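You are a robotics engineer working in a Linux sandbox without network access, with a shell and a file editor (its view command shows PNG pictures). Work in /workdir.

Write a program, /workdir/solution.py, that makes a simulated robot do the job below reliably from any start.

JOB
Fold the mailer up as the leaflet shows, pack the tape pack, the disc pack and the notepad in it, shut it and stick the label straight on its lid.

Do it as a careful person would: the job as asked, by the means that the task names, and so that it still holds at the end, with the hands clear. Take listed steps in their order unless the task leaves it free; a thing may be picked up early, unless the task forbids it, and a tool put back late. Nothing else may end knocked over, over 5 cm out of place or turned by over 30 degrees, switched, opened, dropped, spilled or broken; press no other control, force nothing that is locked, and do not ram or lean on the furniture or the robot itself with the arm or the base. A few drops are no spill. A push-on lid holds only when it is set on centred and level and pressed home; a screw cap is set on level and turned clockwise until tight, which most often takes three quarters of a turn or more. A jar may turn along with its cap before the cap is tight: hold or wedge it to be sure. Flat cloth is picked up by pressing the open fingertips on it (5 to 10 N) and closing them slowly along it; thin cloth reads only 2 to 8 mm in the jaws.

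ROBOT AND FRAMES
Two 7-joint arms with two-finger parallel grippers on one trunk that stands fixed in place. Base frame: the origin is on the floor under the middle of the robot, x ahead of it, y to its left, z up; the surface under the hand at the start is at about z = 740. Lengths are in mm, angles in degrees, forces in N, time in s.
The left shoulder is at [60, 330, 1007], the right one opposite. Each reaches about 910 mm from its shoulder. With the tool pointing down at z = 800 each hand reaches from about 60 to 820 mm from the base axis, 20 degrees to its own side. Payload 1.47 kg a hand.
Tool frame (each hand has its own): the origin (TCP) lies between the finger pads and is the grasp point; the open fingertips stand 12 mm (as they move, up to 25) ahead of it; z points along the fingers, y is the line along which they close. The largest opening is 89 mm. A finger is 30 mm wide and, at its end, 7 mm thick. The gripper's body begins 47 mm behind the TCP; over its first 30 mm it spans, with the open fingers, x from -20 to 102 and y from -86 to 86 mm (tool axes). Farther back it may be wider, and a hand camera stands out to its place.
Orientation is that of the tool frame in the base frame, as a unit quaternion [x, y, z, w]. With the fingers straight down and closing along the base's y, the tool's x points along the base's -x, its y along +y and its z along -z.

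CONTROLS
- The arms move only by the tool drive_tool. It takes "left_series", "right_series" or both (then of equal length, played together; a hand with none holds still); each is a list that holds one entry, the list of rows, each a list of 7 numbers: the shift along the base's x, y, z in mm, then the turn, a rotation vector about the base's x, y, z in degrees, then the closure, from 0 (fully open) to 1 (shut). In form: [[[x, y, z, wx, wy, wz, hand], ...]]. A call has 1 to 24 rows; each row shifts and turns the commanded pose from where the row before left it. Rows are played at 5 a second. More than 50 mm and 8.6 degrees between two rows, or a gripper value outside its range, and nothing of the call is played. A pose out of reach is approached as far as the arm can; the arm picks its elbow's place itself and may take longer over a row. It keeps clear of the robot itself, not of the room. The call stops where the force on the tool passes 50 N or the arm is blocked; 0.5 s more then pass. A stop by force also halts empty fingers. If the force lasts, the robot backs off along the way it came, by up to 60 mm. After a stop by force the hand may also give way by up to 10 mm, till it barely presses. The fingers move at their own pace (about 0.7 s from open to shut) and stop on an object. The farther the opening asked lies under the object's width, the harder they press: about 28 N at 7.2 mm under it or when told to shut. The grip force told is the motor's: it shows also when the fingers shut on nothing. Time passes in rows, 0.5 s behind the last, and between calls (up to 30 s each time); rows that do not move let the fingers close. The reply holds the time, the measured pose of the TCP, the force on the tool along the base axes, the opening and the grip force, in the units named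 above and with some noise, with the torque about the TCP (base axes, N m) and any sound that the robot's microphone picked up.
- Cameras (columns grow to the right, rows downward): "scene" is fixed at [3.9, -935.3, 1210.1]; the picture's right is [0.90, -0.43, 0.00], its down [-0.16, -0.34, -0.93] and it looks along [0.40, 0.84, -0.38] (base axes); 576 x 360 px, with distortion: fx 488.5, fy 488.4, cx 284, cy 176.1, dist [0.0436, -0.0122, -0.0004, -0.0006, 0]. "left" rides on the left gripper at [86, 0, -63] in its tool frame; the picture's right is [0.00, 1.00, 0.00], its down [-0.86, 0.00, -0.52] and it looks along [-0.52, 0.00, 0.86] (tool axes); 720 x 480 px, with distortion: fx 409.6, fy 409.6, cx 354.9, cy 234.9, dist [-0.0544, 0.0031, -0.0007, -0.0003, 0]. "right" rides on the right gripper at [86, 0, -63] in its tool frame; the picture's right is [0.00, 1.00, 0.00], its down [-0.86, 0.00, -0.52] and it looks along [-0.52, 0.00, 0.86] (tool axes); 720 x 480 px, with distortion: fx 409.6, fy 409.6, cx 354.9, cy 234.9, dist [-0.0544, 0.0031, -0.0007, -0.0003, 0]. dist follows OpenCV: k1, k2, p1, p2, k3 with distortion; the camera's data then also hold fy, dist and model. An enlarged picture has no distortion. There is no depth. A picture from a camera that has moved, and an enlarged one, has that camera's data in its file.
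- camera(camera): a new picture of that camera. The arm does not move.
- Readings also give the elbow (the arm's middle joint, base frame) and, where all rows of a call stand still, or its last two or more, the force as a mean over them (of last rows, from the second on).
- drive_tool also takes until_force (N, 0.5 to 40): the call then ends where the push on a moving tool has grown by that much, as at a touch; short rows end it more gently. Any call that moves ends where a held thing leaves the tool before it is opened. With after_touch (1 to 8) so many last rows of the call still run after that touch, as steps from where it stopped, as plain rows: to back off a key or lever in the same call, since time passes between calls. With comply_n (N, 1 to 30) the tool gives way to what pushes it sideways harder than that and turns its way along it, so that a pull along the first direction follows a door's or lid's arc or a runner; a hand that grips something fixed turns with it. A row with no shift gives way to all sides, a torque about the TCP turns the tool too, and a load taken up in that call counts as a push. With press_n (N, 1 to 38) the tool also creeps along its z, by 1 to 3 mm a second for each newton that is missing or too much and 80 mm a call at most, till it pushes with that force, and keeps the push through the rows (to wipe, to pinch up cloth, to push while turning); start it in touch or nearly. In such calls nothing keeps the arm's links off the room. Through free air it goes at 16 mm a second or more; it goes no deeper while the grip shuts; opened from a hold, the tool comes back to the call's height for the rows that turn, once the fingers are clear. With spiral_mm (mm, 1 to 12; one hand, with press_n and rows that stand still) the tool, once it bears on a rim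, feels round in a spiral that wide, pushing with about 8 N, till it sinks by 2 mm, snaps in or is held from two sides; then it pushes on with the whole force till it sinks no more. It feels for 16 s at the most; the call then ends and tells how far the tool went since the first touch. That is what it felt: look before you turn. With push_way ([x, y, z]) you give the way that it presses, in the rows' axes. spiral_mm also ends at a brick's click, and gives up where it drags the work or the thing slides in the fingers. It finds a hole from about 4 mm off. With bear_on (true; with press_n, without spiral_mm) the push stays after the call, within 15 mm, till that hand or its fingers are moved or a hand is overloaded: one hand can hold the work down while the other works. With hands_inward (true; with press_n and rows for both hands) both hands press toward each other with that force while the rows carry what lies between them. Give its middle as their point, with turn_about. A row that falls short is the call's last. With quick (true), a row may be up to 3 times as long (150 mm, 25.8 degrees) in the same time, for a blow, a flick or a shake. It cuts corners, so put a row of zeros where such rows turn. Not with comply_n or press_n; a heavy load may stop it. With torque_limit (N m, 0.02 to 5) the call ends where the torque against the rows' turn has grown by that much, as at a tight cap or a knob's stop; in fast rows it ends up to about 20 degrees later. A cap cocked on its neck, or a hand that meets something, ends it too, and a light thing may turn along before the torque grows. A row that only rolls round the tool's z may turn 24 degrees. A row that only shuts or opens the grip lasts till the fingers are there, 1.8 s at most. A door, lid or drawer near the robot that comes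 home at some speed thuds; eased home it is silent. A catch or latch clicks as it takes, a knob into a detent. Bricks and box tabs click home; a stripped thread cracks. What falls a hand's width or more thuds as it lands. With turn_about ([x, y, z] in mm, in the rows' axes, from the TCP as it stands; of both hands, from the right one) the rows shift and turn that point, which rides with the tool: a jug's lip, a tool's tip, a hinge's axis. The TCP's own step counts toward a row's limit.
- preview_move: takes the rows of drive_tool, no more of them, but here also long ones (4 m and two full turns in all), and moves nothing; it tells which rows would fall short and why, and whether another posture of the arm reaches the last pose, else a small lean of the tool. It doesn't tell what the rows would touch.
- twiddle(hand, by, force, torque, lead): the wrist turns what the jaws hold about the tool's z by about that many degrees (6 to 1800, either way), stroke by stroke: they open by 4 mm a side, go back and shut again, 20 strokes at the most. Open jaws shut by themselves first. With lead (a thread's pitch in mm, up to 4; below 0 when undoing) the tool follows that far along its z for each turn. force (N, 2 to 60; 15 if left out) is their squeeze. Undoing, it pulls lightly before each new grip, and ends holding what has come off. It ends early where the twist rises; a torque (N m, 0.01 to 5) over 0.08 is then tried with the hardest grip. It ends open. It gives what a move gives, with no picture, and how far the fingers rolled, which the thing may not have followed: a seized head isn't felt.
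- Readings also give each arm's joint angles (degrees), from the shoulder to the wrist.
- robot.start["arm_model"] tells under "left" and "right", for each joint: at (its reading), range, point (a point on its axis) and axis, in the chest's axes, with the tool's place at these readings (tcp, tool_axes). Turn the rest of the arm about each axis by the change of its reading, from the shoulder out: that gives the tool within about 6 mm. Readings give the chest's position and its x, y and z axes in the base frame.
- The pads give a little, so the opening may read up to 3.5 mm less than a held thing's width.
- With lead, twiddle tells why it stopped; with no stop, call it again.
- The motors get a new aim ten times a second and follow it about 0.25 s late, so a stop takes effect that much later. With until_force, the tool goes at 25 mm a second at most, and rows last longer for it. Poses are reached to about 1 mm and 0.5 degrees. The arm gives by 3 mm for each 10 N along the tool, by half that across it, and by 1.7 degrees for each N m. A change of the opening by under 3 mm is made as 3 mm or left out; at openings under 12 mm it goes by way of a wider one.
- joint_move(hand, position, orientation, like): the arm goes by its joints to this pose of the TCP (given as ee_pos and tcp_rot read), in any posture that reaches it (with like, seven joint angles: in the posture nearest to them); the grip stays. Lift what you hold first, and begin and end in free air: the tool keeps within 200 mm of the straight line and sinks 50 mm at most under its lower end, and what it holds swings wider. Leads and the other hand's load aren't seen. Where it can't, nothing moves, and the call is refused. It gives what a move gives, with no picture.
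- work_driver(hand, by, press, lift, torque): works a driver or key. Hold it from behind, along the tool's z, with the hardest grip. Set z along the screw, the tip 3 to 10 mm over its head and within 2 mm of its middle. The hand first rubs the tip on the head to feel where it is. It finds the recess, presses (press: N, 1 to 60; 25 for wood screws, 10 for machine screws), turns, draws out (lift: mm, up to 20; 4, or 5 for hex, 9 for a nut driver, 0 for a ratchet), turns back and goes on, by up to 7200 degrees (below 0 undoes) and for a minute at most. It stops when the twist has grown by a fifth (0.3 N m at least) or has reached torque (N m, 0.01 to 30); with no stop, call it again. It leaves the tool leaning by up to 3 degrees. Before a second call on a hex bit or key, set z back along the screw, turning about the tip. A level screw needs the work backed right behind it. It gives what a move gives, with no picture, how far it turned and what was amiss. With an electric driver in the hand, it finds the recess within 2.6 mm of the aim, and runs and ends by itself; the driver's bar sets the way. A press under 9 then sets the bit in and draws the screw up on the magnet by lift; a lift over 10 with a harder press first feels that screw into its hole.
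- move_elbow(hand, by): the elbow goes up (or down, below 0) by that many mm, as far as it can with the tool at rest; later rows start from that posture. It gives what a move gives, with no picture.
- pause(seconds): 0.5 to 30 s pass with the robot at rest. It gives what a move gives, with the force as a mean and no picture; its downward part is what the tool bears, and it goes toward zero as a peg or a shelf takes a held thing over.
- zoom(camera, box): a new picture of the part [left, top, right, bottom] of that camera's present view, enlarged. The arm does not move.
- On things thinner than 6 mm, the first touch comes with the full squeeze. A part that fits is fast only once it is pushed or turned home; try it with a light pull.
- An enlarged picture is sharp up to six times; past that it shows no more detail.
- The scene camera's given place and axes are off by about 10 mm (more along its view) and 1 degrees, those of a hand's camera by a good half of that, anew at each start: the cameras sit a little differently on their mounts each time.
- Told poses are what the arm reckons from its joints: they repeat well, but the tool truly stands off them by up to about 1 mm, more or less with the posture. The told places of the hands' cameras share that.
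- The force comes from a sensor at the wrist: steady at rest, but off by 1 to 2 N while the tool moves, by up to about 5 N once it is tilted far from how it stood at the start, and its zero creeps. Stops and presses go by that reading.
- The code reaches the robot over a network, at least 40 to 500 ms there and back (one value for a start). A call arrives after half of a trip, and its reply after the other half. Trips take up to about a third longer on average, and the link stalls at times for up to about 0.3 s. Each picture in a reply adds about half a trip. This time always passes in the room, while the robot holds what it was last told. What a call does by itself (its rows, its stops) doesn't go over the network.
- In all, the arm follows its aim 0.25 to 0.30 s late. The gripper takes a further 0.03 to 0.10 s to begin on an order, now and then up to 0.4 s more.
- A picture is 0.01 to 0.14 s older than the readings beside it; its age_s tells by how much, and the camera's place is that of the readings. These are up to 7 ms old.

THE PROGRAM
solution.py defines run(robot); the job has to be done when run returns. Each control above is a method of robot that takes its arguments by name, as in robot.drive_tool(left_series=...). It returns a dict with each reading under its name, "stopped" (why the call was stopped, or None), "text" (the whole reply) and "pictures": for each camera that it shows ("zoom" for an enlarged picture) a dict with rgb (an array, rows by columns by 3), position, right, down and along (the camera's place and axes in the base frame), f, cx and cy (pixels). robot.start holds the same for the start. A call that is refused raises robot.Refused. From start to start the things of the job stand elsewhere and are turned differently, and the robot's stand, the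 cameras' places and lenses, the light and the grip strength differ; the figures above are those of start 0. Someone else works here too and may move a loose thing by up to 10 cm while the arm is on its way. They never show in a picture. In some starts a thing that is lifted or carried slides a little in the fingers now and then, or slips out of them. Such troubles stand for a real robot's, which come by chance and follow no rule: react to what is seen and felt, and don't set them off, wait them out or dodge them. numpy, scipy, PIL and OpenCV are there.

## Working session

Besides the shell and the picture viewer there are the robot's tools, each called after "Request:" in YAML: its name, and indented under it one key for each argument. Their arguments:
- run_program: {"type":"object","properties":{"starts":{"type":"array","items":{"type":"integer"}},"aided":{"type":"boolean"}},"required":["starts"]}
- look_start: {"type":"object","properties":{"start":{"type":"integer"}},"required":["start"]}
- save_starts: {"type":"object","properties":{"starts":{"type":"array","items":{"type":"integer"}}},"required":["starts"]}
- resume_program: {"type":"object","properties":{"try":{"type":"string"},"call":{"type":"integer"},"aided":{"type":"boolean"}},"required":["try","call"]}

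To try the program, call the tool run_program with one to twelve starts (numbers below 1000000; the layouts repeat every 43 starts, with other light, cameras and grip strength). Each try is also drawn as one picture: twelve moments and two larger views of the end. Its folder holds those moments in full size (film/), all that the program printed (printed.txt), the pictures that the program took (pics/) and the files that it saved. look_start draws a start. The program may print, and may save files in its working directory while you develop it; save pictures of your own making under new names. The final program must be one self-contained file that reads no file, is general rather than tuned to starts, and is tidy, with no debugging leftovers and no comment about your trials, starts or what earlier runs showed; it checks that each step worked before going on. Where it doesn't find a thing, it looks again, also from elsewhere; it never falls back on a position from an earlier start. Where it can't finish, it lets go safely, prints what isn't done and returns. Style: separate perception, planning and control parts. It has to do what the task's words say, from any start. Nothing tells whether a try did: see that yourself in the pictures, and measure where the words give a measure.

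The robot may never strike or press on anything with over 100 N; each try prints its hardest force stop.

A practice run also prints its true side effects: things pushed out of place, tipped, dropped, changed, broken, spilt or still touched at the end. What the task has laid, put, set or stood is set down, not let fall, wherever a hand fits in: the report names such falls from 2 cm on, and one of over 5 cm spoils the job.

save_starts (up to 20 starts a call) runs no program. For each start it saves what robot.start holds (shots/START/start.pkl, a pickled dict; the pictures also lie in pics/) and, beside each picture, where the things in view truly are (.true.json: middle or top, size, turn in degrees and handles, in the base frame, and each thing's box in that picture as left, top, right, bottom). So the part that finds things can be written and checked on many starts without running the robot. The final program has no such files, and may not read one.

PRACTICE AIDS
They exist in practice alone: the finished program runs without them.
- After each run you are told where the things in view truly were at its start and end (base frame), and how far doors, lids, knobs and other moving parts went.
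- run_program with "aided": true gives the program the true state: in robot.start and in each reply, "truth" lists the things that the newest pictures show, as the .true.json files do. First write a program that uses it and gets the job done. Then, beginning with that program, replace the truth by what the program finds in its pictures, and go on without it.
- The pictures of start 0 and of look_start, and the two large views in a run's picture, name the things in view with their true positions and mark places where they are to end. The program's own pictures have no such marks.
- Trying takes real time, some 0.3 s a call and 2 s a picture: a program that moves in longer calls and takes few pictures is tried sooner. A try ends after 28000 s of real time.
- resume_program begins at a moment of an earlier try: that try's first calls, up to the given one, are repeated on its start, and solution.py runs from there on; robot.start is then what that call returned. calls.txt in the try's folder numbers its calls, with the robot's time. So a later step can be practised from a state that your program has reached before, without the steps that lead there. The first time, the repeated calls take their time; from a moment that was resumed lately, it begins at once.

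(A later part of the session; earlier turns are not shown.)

```bash
cd /workdir; cat src/d_eyes.py src/f_pack.py src/z_run.py
```

```text
# ---------------------------------------------------------------- control: looking

def overlook(hand, point, turn, lean=CAMERA_TILT, heading=0):
    """The pose that puts a hand's camera at a point. With the full lean it looks straight down."""
    heading += 180 + SIDE[hand] * turn
    pose = Pose((0, 0, 0), heading, (-lean * cos(heading), -lean * sin(heading)), OPEN)
    return pose.shifted(point - pose.tcp - pose.rotation.apply(CAMERA_PLACE))


class Eyes:
    """Takes the hand cameras to where they see, and keeps what was last known of the mailer and the things."""

    SURE, FAIRLY_SURE, LIKELY = 0.55, 0.42, 0.32

    def __init__(self, arms):
        self.arms = arms
        self.mounts = {hand: np.zeros(6) for hand in SIDE}
        self.mailer = None
        self.places = {}

    def view(self, hand, pose=None):
        if pose:
            self.arms.travel(hand, pose)
        picture = self.arms.call("camera", camera=hand)["pictures"][hand]
        return View(picture, hand, self.mounts[hand], self.arms.width(hand))

    def survey(self):
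        """Find the blank, and the cameras' true mounts by seeing it from several sides. Returns the pictures."""
        for x in (490, 420, 600):
            views = [self.view(hand, overlook(hand, vec(x, side * 200, 1280), 180)) for hand, side in SIDE.items()]
            blank = find_blank(views)
            if not blank:
                continue
            middle = blank.frame.point(70, 0, 0)
            for hand, side in SIDE.items():
                self.arms.park(OTHER[hand])
                views += [self.view(hand, pose) for pose in (
                    overlook(hand, middle + (0, 0, 440), 180), overlook(hand, middle + (0, 0, 400), 90),
                    overlook(hand, middle + (-190, side * 50, 370), 20, 0))]
            self.mailer, mounts = fit_outline(views, blank, calibrate=list(SIDE))
            if self.mailer.agreement > 0.8:
                self.mounts = mounts
                for view in views:
                    view.mount = mounts[view.hand]
                return views
        raise Failure("the flat mailer was not found")

    def fit_mailer(self, view, free=(), headings=(0,)):
        """The mailer as a picture shows it: near where it was, or else wherever it has got to."""
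        near = fit_outline([view], self.mailer, free)[0]
        if near.agreement > 0.85:
            return near
        moved = fit_outline([view], match_silhouette([view], self.mailer, free, headings), free)[0]
        return max(near, moved, key=lambda mailer: mailer.agreement)

    def check_mailer(self, hand, free=()):
        """Look from a hand's own side, and take over the mailer's place and its free folds. Returns the picture."""
        side = SIDE[hand]
        for place, turn in (((10, side * 200, 400), 270), ((90, side * 190, 420), 245), ((-50, side * 250, 440), 270)):
            box = Frame(self.mailer.frame.origin, np.clip(self.mailer.frame.heading, -10, 10))
            view = self.view(hand, overlook(hand, box.point(place), turn, 0, box.heading))
            seen = self.fit_mailer(view, free, (0, -25, 25))
            if seen.agreement > 0.6:
                self.mailer = seen
                return view
        raise Failure("the mailer does not have the shape that it should have by now")

    def spot(self, view, thing, near, radius, floors):
        """The frame of a thing's top, if a picture shows it lying on one of the floors near a point."""
        sureness, place = best(find_thing(view, thing, top_of(thing, near, floor), radius) for floor in floors)
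        if sureness < self.SURE:
            return None
        self.places[thing.name] = place
        return place

    def glimpse(self, view, thing, frame, leeway, widest):
        """The frame of a print that is seen too aslant or too bent for its edges to be judged, or None."""
        drawn = sketch(thing, 1.5)
        likeness, place = best(match_print(view, turned, drawn, leeway, 1.5) for turned in turns(frame, widest, 0.5))
        return place if likeness > self.LIKELY else None

    def confirm(self, view, thing, floors):
        """The frame of a thing's top, if a close picture shows it on one of the floors where it was last seen."""
        last = self.places[thing.name]
        sureness, place = best(confirm_thing(view, thing, Frame(top_of(thing, last.origin, floor), last.heading))
                               for floor in floors)
        return place if sureness > self.FAIRLY_SURE else None

    def search(self, hand, thing, floors):
        """Look for a thing from above, first where it was last seen and then all over this hand's side."""
        side = SIDE[hand]
        spots = [(x, side * y) for y in (420, 240, 60) for x in (400, 580)]
        if thing.name in self.places:
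            spots.insert(0, self.places[thing.name].origin[:2])
        for x, y in spots:
            view = self.view(hand, overlook(hand, vec(max(x, 330), y - side * 60, TABLE + 400), 90, 20))
            if place := self.spot(view, thing, (x, y), 280, floors):
                return place
        raise Failure(f"the {thing.name} was not found")


class Work:
    """What all steps of the job share."""

    def __init__(self, arms, eyes, site):
        self.arms, self.eyes, self.site = arms, eyes, site

    @property
    def box(self):
        return self.eyes.mailer.frame

    @property
    def folds(self):
        return self.eyes.mailer.folds

    def folded(self, angles):
        self.folds.update(angles)

    def insist(self, step, free):
        """Do a step. If it fails, let go, see how the mailer and its free folds stand now, and do it again."""
        for _ in range(2):
            try:
                return step()
            except Failure:
                for hand in SIDE:
                    self.arms.let_go(hand)
                self.eyes.check_mailer(LEFT, free)
                self.arms.park(LEFT)
        return step()

    def must_hold(self, hand, part):
        if not self.arms.holds(hand):
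            raise Failure(f"the {hand} hand has no hold of the {part}")

    def hold_down(self, force):
        """Bear on what lies under the left hand. The push is aimed aslant, since the arm gives sideways under it."""
        self.arms.touch(LEFT, (0, 0, -20))
        self.arms.bear(LEFT, force, (-0.48, 0.28, -1))

    def hover(self, hand, stance, height):
        """Take up a stance over the mailer, and again if this hand's camera shows it to have been moved."""
        for _ in range(3):
            self.arms.move_both({mover: [pose] for mover, pose in stance(height).items()})
            seen = self.eyes.fit_mailer(self.eyes.view(hand), headings=(0, -25, 25))
            if seen.agreement < 0.6:
                raise Failure("the mailer is not where it was")
            if np.linalg.norm(seen.frame.origin - self.box.origin) < 5:
                return
            self.eyes.mailer = seen
            self.arms.move_both({mover: [self.arms.aim[mover].shifted(0, 0, 20)] for mover in SIDE})
        raise Failure("the mailer does not stay in its place")

    def carry(self, hand, station):
        """Slide the mailer over the table to a station by what a hand holds of it."""
        path = [self.arms.aim[hand]]
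        for goal in self.site.route(self.box, station):
            start, grip = self.box, path[-1]
            turn = goal.heading - start.heading
            path += [grip.turned(start.origin, about_z(turn * part)).shifted((goal.origin - start.origin) * part)
                     for part in np.linspace(0, 1, 2 + int(abs(turn) / 3))[1:]]
            self.eyes.mailer.frame = goal
        self.arms.move(hand, *path[1:], speed=70)

    def wall_grip(self, hand, opening=0.0):
        """The pose of a hand on the front end of a side wall, leaning away from the lid."""
        return self.box.pose(hand, (-28, SIDE[hand] * 100, 48), 0, (-22, 0), opening)

    def take_wall(self, hand):
        ready = self.wall_grip(hand, 40)
        self.arms.travel(hand, ready.backed(110))
        self.arms.move(hand, ready.backed(50))
        self.arms.move(hand, ready, self.wall_grip(hand), self.wall_grip(hand), speed=80)
        self.must_hold(hand, "side wall")

    def leave_wall(self, hand):
        self.arms.move(hand, self.wall_grip(hand, 34), speed=40)
        self.arms.move(hand, self.arms.aim[hand].backed(110))

    def check_tray(self):
        """Look at the folded tray, and slide it back if it has been moved off its station. Returns the picture."""
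        view = self.eyes.check_mailer(LEFT, ("lid",))
        if np.linalg.norm(self.box.origin - self.site.place(FOR_PACKING).origin) < 25 and abs(self.box.heading) < 7:
            return view
        self.take_wall(LEFT)
        self.carry(LEFT, FOR_PACKING)
        self.leave_wall(LEFT)
        return self.eyes.check_mailer(LEFT, ("lid",))



# ---------------------------------------------------------------- control: packing

class Packer(Work):
    """Stacks the goods in the middle of the mailer, clear of where its wings and flap go in."""

    TIP_HEIGHT, SQUEEZE = 5.5, 4.0
    FLOORS = (MAT, 0)

    @staticmethod
    def lean(thing):
        return 0 if thing is TAPE_PACK else 10

    def seat(self, thing, floor):
        """The pose in which the left hand sets a thing down on this height, and where it comes down from."""
        z = floor + self.TIP_HEIGHT
        if thing is TAPE_PACK:
            seat = self.box.pose(LEFT, (-16, 0, z), 90)
            return seat, seat.shifted(self.box.way(-16, 0, 55))
        seat = self.box.pose(LEFT, (4, 0, z), 0, (-self.lean(thing), 0))
        return seat, seat.shifted(self.box.way(-8, 0, 90 - z))

    def astride(self, thing, place):
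        """The pose of the open left hand that grips a thing across its width when it shuts."""
        _, width, height = thing.size
        heading, lean = 315 + wrap(place.heading - 315, 180), self.lean(thing)
        grip = Pose(place.point(0, 0, self.TIP_HEIGHT - height), heading, (lean * cos(heading), lean * sin(heading)), width)
        return Pose.of_tool(grip.tcp, grip.rotation, width + 24, heading)

    def pick(self, thing):
        """Returns whether the thing is in the left hand. It may be moved at any time, so the hand keeps looking."""
        arms, eyes, width = self.arms, self.eyes, thing.size[1]
        place = eyes.places.get(thing.name) or eyes.search(LEFT, thing, self.FLOORS)
        view = eyes.view(LEFT, self.astride(thing, place).backed(170))
        place = eyes.spot(view, thing, place.origin, 130, self.FLOORS) or eyes.search(LEFT, thing, self.FLOORS)
        arms.move(LEFT, raised(LEFT, self.astride(thing, place), TABLE + 130), self.astride(thing, place).shifted(0, 0, 35))
        place = eyes.confirm(eyes.view(LEFT), thing, self.FLOORS)
        if not place:
            return False
        wide = self.astride(thing, place)
        arms.move(LEFT, wide.shifted(0, 0, 20), speed=70)
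        if arms.touch(LEFT, wide.tip - arms.aim[LEFT].tip, 4, 25):
            return False
        if abs(arms.jaws(LEFT, width - self.SQUEEZE) - width) > 3.5 or not arms.holds(LEFT):
            return False
        arms.shift(LEFT, 0, 0, 30, speed=70)
        return arms.holds(LEFT)

    def put(self, thing, floor):
        """Returns whether the thing was still in the hand when it was set down."""
        arms, width = self.arms, thing.size[1]
        seat, above = (pose.but(opening=width - self.SQUEEZE) for pose in self.seat(thing, floor))
        outside, beside = (above.but(tip=self.box.point(x, y, 115)) for x, y in ((-60, 280), (-45, 100)))
        for leg, speed in (([raised(LEFT, arms.aim[LEFT], TABLE + 115), outside, beside, above.shifted(0, 0, 20)], 150),
                           ([above, seat.shifted(0, 0, 8)], 80)):
            if arms.drive({LEFT: leg}, speed) or not arms.holds(LEFT):
                return False
        arms.touch(LEFT, (0, 0, -14), 2.5)
        arms.jaws(LEFT, width + 10)
        arms.move(LEFT, arms.aim[LEFT].shifted(0, 0, 16), above.but(opening=width + 10), speed=90)
        arms.move(LEFT, beside.but(opening=width + 10))
        return True

    def lies_inside(self, thing, floor):
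        view = self.check_tray()
        return self.eyes.spot(view, thing, self.box.origin, 70, (floor,))

    def pack_thing(self, thing, floor):
        arms = self.arms
        for _ in range(5):
            picked = self.pick(thing)
            if not (picked and self.put(thing, floor)):
                arms.set_down(LEFT)
                arms.shift(LEFT, 0, 0, 60)
            if picked:
                self.eyes.places[thing.name] = Frame(arms.aim[LEFT].tip, 0)
                if self.lies_inside(thing, floor):
                    return
                self.eyes.search(LEFT, thing, self.FLOORS)
        raise Failure(f"the {thing.name} could not be packed")

    def pack(self):
        floor = CARD
        for thing in GOODS:
            self.pack_thing(thing, floor)
            floor += thing.size[2]


# ---------------------------------------------------------------- the job

TASKS = ("fold the walls up", "fold the ears in", "roll the side walls over", "pack the goods", "shut the lid",
         "stick the label on")


def take_stock(arms, eyes):
    """Look the table over. Returns the site as planning sees it."""
    for hand, side in SIDE.items():
        arms.swing(hand, overlook(hand, vec(490, side * 200, 1280), 180))
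    views = eyes.survey()
    for thing in GOODS:
        any(eyes.spot(view, thing, (480, 300), 330, (MAT,)) for view in views[:5])
    label = eyes.spot(views[1], LABEL, (430, -430), 260, (FEEDER,)) or eyes.search(RIGHT, LABEL, (FEEDER,))
    return Site(taken_places(views, Site.FRAME, Site.HALF, Site.PITCH), label)


def job(arms, eyes, site):
    """The steps of each of the tasks."""
    folder, packer, closer, labeller = (kind(arms, eyes, site) for kind in (Folder, Packer, Closer, Labeller))
    return [(folder.take_up_front_wall, folder.stand_up_walls), (folder.fold_right_ears, folder.fold_left_ears),
            (folder.fold_left_side, folder.fold_right_side), (packer.pack,), (closer.shut,),
            (labeller.lay, labeller.press_on)]


def run(robot):
    arms = Arms(robot)
    eyes = Eyes(arms)
    done = 0
    try:
        for task in job(arms, eyes, take_stock(arms, eyes)):
            for step in task:
                step()
            done += 1
        print("The mailer is folded, packed, shut and labelled.")
    except (Failure, robot.Refused) as trouble:
        for hand in SIDE:
            with suppress(Failure, robot.Refused):
                arms.let_go(hand)
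        print(f"Stopped, since {trouble}. Not done: {', '.join(TASKS[done:])}.")
```

```bash
cd /workdir; cat src/e_fold.py
```

```text
# ---------------------------------------------------------------- control: folding the mailer

class Folder(Work):
    """Folds the blank into a tray with its lid standing open."""

    GRIP_Y, GRIP_Z = 28, 48

    def about_y(self, pose, x, degrees):
        """A pose carried round a crease that lies on the table at x. Positive is away from the robot."""
        return pose.turned(self.box.point(x, 0, CARD / 2), spin(self.box.way(0, 1, 0), degrees))

    def front_grip(self, hand, angle=90, opening=0.0):
        """The pose of a hand on the front wall when that stands at this angle."""
        upright = self.box.pose(hand, (-HALF_DEPTH, SIDE[hand] * self.GRIP_Y, self.GRIP_Z), 90, opening=opening)
        return self.about_y(upright, -HALF_DEPTH, angle - 90)

    def steadying_grip(self, hand, angle=90, opening=0.0):
        """A grip on the front wall that leaves the other side of the mailer free."""
        side = SIDE[hand]
        upright = self.box.pose(hand, (-HALF_DEPTH, side * 50, 42), 270, (0, side * 20), opening)
        return self.about_y(upright, -HALF_DEPTH, angle - 90)

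    def prying_pad(self, x, z, opening=44, hand=RIGHT):
        return self.box.pad_pose(hand, (x, SIDE[hand] * self.GRIP_Y, z), (1, 0, 0), 90, (-6, 0), opening)

    def prying_stance(self, height):
        """The right pad before the front wall's edge, and the left hand in line with it over the base."""
        holders = [self.box.pose(LEFT, (42, -self.GRIP_Y, 17), 225, (22 - aside, 20 + 2 * aside)) for aside in range(18)]
        holder = next((pose for pose in holders if in_reach(LEFT, pose.shifted(self.box.way(12, 0, 40)))), holders[-1])
        return {LEFT: holder.shifted(0, 0, min(height, 50)), RIGHT: self.prying_pad(-HALF_DEPTH - WALL - 6, 7 + height)}

    def push_away(self):
        """Push the blank out if it lies at the table's edge, or nearer to the right shoulder than that arm can bend."""
        arms, edge = self.arms, -HALF_DEPTH - WALL - 8
        tip = self.prying_pad(edge, 0).tip
        lacking = max(self.site.edge + 55 - tip[0], 265 - np.linalg.norm((tip - shoulder(RIGHT))[:2]))
        if lacking < 12:
            return
        pad = partial(self.prying_pad, hand=LEFT)
        arms.park(RIGHT)
        arms.travel(LEFT, pad(edge, 150))
        self.hover(LEFT, lambda height: {LEFT: pad(edge, height)}, 150)
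        arms.move(LEFT, pad(-50, 12))
        arms.touch(LEFT, (0, 0, -16))
        table = arms.aim[LEFT].tip[2] - pad(-50, CARD).tip[2]
        arms.move(LEFT, pad(-50, 20), pad(edge, 20), pad(edge, table + 0.7), speed=90)
        arms.touch(LEFT, self.box.way(lacking + 10, 0, 0), 12, 25)
        arms.shift(LEFT, self.box.way(-8, 0, 30))
        self.eyes.check_mailer(LEFT)
        arms.park(LEFT)

    def pry_front_wall(self, force):
        """Press a pad against the flat wall's edge and lift it until its crease gives. Returns whether it stayed on."""
        arms, box = self.arms, self.box

        def edge(angle):
            return box.way(-WALL * cos(angle), 0, WALL * sin(angle))

        arms.press(RIGHT, [arms.aim[RIGHT]] * 8, box.way(1, 0, -0.1), force)
        for first, last in ((0, 8), (8, 20), (20, 35), (35, 50)):
            if first > 10 and arms.force(RIGHT) @ edge(first) / WALL < 6:
                return False
            now, middle = arms.aim[RIGHT], (first + last) / 2
            path = [now.shifted(edge(angle) - edge(first)) for angle in steps(first, last, 1.5 if first < 10 else 3)[1:]]
            arms.press(RIGHT, path, box.way(cos(middle), 0, -sin(middle)), force)
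        return True

    def scoop_front_wall(self):
        """Reach under the wall that has sprung back part of the way, stand it up and take hold of it."""
        arms, pad, outside = self.arms, self.prying_pad, -HALF_DEPTH - WALL - 8
        arms.move(RIGHT, pad(-115, 62), pad(outside, 50, 70), pad(outside, 6, 70), speed=70)
        arms.move(RIGHT, *[pad(-HALF_DEPTH - WALL * cos(angle), max(6, 79 * sin(angle) - 29),
                               np.interp(angle, (25, 50, 90), (70, 38, 16))) for angle in steps(20, 86, 6)], speed=50)
        arms.move(RIGHT, self.front_grip(RIGHT, opening=14), self.front_grip(RIGHT), speed=40)

    def lift_front_wall(self):
        arms = self.arms
        self.push_away()
        for hand in (RIGHT, LEFT):
            arms.travel(hand, self.prying_stance(150)[hand])
        self.hover(RIGHT, self.prying_stance, 150)
        for force in (16, 18, 20):
            for height in (40, 0):
                self.hover(RIGHT, self.prying_stance, height)
            arms.touch(RIGHT, (0, 0, -12))
            self.hold_down(31)
            if self.pry_front_wall(force):
                break
            arms.ease_off(LEFT)
            arms.move(RIGHT, self.prying_pad(-115, 55), speed=70)
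        else:
            raise Failure("the front wall keeps slipping off the finger")
        self.scoop_front_wall()
        arms.ease_off(LEFT)
        arms.move(RIGHT, self.front_grip(RIGHT), speed=40)
        arms.drive({LEFT: [self.box.pose(LEFT, (36, 180, 120), 225, (min(self.box.heading / 2, 0), 15))]})
        arms.park(LEFT)
        self.must_hold(RIGHT, "front wall")
        self.folded({"front": 90})

    def overfold_front_wall(self, top=152):
        """Hold the wall folded well over until its crease has set, so that it springs back to upright."""
        self.arms.move(RIGHT, *[self.front_grip(RIGHT, angle) for angle in steps(90, top, 6)], speed=60)
        self.arms.wait(12)
        self.arms.move(RIGHT, *[self.front_grip(RIGHT, angle) for angle in steps(top, 88, 6)], speed=60)

    def break_back_crease(self):
        """Hold the back wall down and swing the base up by the front wall."""
        arms, box = self.arms, self.box

        def swung(angle):
            grip = self.front_grip(RIGHT, 90 + angle * 0.1)
            hinge = box.point(-HALF_DEPTH, 0, CARD / 2)
            depth = 2 * HALF_DEPTH
            return grip.shifted(box.point(HALF_DEPTH - depth * cos(angle), 0, CARD / 2 + depth * sin(angle)) - hinge)

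        holder = box.pose(LEFT, (112, 40, 19), 225, (12, 32))
        arms.travel(LEFT, holder)
        self.hold_down(14)
        arms.move(RIGHT, *map(swung, steps(0, 100, 5)), speed=80)
        arms.move(RIGHT, *map(swung, steps(100, 60, 5)), speed=80)
        arms.ease_off(LEFT)
        arms.move(LEFT, arms.aim[LEFT].shifted(box.way(0, 200, 130)))
        arms.move(RIGHT, *map(swung, steps(60, 0, 5)), speed=80)

    def wing_grip(self, angle, opening=0.0, hand=LEFT):
        """The pose of a hand on the lid's wing when the back wall stands at this angle."""
        upright = self.box.pose(hand, (HALF_DEPTH, SIDE[hand] * 118, 135), 270, (0, SIDE[hand] * 55), opening)
        return self.about_y(upright, HALF_DEPTH, 90 - angle)

    def overfold_back_wall(self, top=148):
        arms = self.arms
        ready = self.wing_grip(40, 70)
        arms.move(LEFT, ready.backed(60).shifted(0, 0, 30), ready.backed(60))
        arms.move(LEFT, ready, self.wing_grip(42), speed=70)
        arms.move(LEFT, *[self.wing_grip(angle) for angle in steps(42, 65, 6)], speed=90)
        self.must_hold(LEFT, "lid")
        arms.move(RIGHT, self.front_grip(RIGHT, 86), self.front_grip(RIGHT, 85, 40), speed=40)
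        arms.move(RIGHT, arms.aim[RIGHT].backed(60), self.box.pose(RIGHT, (-60, -260, 230), 180, opening=40))
        for first, last in ((65, 100), (100, 125), (125, top)):
            arms.raise_elbow(LEFT)
            arms.move(LEFT, *[self.wing_grip(angle).shifted(0, 0, -3) for angle in steps(first, last, 5)], speed=100)
        arms.wait(6)
        arms.move(LEFT, *[self.wing_grip(angle).shifted(0, 0, -1) for angle in steps(top, 85, 5)], speed=100)
        arms.move(LEFT, self.wing_grip(82, 60), speed=40)
        arms.move(LEFT, arms.aim[LEFT].backed(70))

    def take_front_wall(self, hand, angle):
        """Take the leaning front wall between the pads, to steady the mailer."""
        ready = self.steadying_grip(hand, angle, 44)
        self.arms.travel(hand, ready.backed(90))
        self.arms.move(hand, ready.backed(45))
        self.arms.move(hand, ready, self.steadying_grip(hand, angle, 16), self.steadying_grip(hand, angle), speed=70)
        self.arms.move(hand, self.steadying_grip(hand, 87).shifted(0, 0, -1.5), speed=40)
        self.must_hold(hand, "front wall")

    def leave_front_wall(self, hand):
        self.arms.move(hand, self.steadying_grip(hand, 87), self.steadying_grip(hand, 85, 36), speed=40)
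        self.arms.move(hand, self.arms.aim[hand].backed(90))

    def ear_path(self, hand, end):
        """The shut fingers' way round the front (-1) or back (1) ear, low down so that the wall keeps standing."""
        side = SIDE[hand]
        # Each station: distance in from the wall, y, height, the hand's turn, its lean along x and outward.
        if end > 0:
            stations = [(-42, 190, 62, 195, -12, 48), (-42, 144, 22, 195, -12, 48), (10, 143, 22, 195, -18, 45),
                        (32, 135, 22, 200, -20, 42), (44, 116, 22, 205, -18, 42), (44, 92, 22, 225, -18, 40),
                        (34, 68, 22, 245, -24, 32), (25, 58, 22, 245, -26, 32)]
        else:
            stations = [(-42, 140, 100, 225, -10, 20), (-42, 140, 20, 225, -10, 20), (12, 146, 20, 225, -8, 22),
                        (36, 138, 20, 225, -6, 25), (48, 118, 20, 225, -5, 25), (48, 96, 20, 225, -5, 25),
                        (44, 83, 20, 225, -5, 25), (39, 72, 20, 225, -4, 25)]
        return [self.box.pose(hand, (end * (HALF_DEPTH - inward), side * y, z), turn, (along, side * outward))
                for inward, y, z, turn, along, outward in stations]

    def fold_ear(self, hand, end):
        path = self.ear_path(hand, end)
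        self.arms.move(hand, path[0].shifted(0, 0, 70), path[0])
        self.arms.move(hand, *path[1:5], speed=70)
        self.arms.move(hand, *path[5:], speed=70)
        self.arms.wait(3)
        self.arms.move(hand, *path[-2:-5:-1], speed=90)
        self.arms.move(hand, self.arms.aim[hand].backed(100))

    def side_path(self, hand):
        """The shut fingers' way from under the side panel until that stands upright."""
        side = SIDE[hand]
        return [self.box.pose(hand, (-30 + angle / 4, side * (HALF_WIDTH + 135 * cos(angle) + 14 * sin(angle)),
                                     max(14, 130 * sin(angle) - 4)), 90, (0, side * 45)) for angle in steps(0, 90, 7.5)]

    def raise_side(self, hand, tipped):
        """While the other hand tips the mailer through these poses, reach under its side panel and stand that up."""
        arms, box, other = self.arms, self.box, OTHER[hand]
        path = self.side_path(hand)
        outside = path[0].shifted(box.way(0, SIDE[hand] * 40, 0))
        arms.travel(hand, outside.shifted(0, 0, 120).but(opening=0))
        arms.move(other, *tipped, speed=70)
        arms.move(hand, outside, path[0], speed=80)
        arms.move(other, *reversed(tipped), speed=70)
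        arms.move(hand, *path[1:], speed=90)

    def rolling_pose(self, hand, angle):
        """The inner fingertip on the inner wall when that has been rolled over by this angle."""
        side = SIDE[hand]
        radius = np.interp(angle, (100, 150), (50, 64))
        inner = np.interp(angle, (0, 90, 150), (103, 98, 97)) - radius * sin(angle) + 12 * max(cos(angle), 0)
        opening = np.interp(angle, (55, 90), (0, 1)) * (np.interp(angle, (100, 135), (112, 106)) - inner)
        height = max(77 + radius * cos(angle), 19)
        lean = np.interp(angle, (70, 130), (0, -12)), side * np.interp(angle, (0, 70), (45, 0))
        return self.box.pose(hand, (-3, side * (inner + opening / 2), height), np.interp(angle, (0, 70), (90, 0)),
                             lean, opening)

    def side_grip(self, hand, opening=0.0):
        """The pose of a hand astride a double side wall, its palm just over the wall's top."""
        return self.box.pose(hand, (-3, SIDE[hand] * 100, 19), 0, (-12, 0), opening)

    def roll_side(self, hand, first, last):
        self.arms.move(hand, *[self.rolling_pose(hand, angle) for angle in steps(first, last, 7)[1:]], speed=50)

    def lock_side(self, hand):
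        """Squeeze the double wall shut and press on its top until the tabs click into the floor."""
        arms = self.arms
        tabs = 4 if hand == RIGHT else 2
        arms.move(hand, self.rolling_pose(hand, 172), speed=20)
        for force in (30, 34, 38):
            arms.move(hand, *[self.side_grip(hand)] * 3, speed=20)
            arms.press(hand, [arms.aim[hand].but(opening=9)] * 14, (0, 0, -1), force)
            arms.jaws(hand, 26)
            arms.shift(hand, 0, 0, force * arms.GIVE + 6, speed=50)
            arms.move(hand, self.side_grip(hand, 26), speed=30)
            if arms.clicks >= tabs:
                break
        else:
            raise Failure(f"the {hand} side wall's tabs did not click home")
        self.folded({f"{hand} {part}": 90 for part in ("outer", "top", "inner")})

    def take_wing(self, hand, angle):
        """Take the lid by its wing and stand the back wall upright."""
        ready = self.wing_grip(angle, 70, hand)
        self.arms.move(hand, ready.backed(70).shifted(0, 0, 30), ready.backed(70))
        self.arms.move(hand, ready, *[self.wing_grip(part, 0, hand) for part in steps(angle, 90, 5)], speed=70)
        self.must_hold(hand, "lid")

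    def leave_wing(self, hand):
        self.arms.move(hand, self.wing_grip(88, 50, hand), speed=40)
        self.arms.move(hand, self.arms.aim[hand].backed(70))

    def take_up_front_wall(self):
        self.insist(self.lift_front_wall, ("front",))
        self.carry(RIGHT, FOR_WALLS)
        self.eyes.check_mailer(LEFT)

    def stand_up_walls(self):
        self.break_back_crease()
        self.overfold_front_wall()
        self.overfold_back_wall()
        self.folded({"front": 86, "back": 85})
        self.folded({f"{hand} {end} ear": bent for hand in SIDE for end, bent in (("front", -17), ("back", -7))})
        self.arms.park(RIGHT)
        self.eyes.check_mailer(LEFT, ("front", "back", "lid"))

    def fold_ears(self, hand, station):
        holder = OTHER[hand]
        self.take_front_wall(holder, self.folds["front"])
        self.carry(holder, station)
        self.folded({"front": 87})
        self.eyes.check_mailer(hand, ("back", "lid"))
        self.arms.move(hand, self.arms.aim[hand].but(opening=0).shifted(0, SIDE[hand] * 100, 0))
        for end, name in ((1, "back"), (-1, "front")):
            self.fold_ear(hand, end)
            self.folded({f"{hand} {name} ear": 88})
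        self.arms.move(hand, self.box.pose(hand, (-40, SIDE[hand] * 260, 170), 225))

    def fold_right_ears(self):
        self.fold_ears(RIGHT, FOR_RIGHT_EARS)
        self.leave_front_wall(LEFT)
        self.arms.park(LEFT)
        self.eyes.check_mailer(RIGHT, ("front", "back", "lid"))

    def fold_left_ears(self):
        self.fold_ears(LEFT, FOR_LEFT_SIDE)

    def fold_left_side(self):
        level = self.arms.aim[RIGHT]
        self.raise_side(LEFT, [self.about_y(level, HALF_DEPTH, angle) for angle in steps(0, 24, 4)])
        self.roll_side(LEFT, 0, 90)
        self.folded({"left outer": 88, "left top": 45, "left inner": 45})
        self.leave_front_wall(RIGHT)
        self.eyes.check_mailer(RIGHT, ("back", "lid"))
        self.take_wing(RIGHT, self.folds["back"])
        self.roll_side(LEFT, 90, 165)
        self.lock_side(LEFT)
        self.folded({"front": 90, "back": 88})
        self.arms.move(LEFT, self.side_grip(LEFT), speed=30)
        self.leave_wing(RIGHT)

    def fold_right_side(self):
        arms = self.arms
        arms.park(RIGHT)
        self.carry(LEFT, FOR_RIGHT_SIDE)
        self.eyes.check_mailer(RIGHT, ("back", "lid"))
        arms.park(RIGHT)
        level, edge = arms.aim[LEFT], self.box.point(0, HALF_WIDTH + CARD / 2, 0)
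        self.raise_side(RIGHT, [level.turned(edge, spin(self.box.way(-1, 0, 0), angle)) for angle in steps(0, 9, 3)])
        self.roll_side(RIGHT, 0, 165)
        self.lock_side(RIGHT)
        self.folded({"back": 90})
        arms.move(RIGHT, arms.aim[RIGHT].backed(90))
        arms.park(RIGHT)
        self.carry(LEFT, FOR_PACKING)
        arms.move(LEFT, self.side_grip(LEFT, 26), speed=40)
        arms.move(LEFT, arms.aim[LEFT].backed(110))
        self.check_tray()
```

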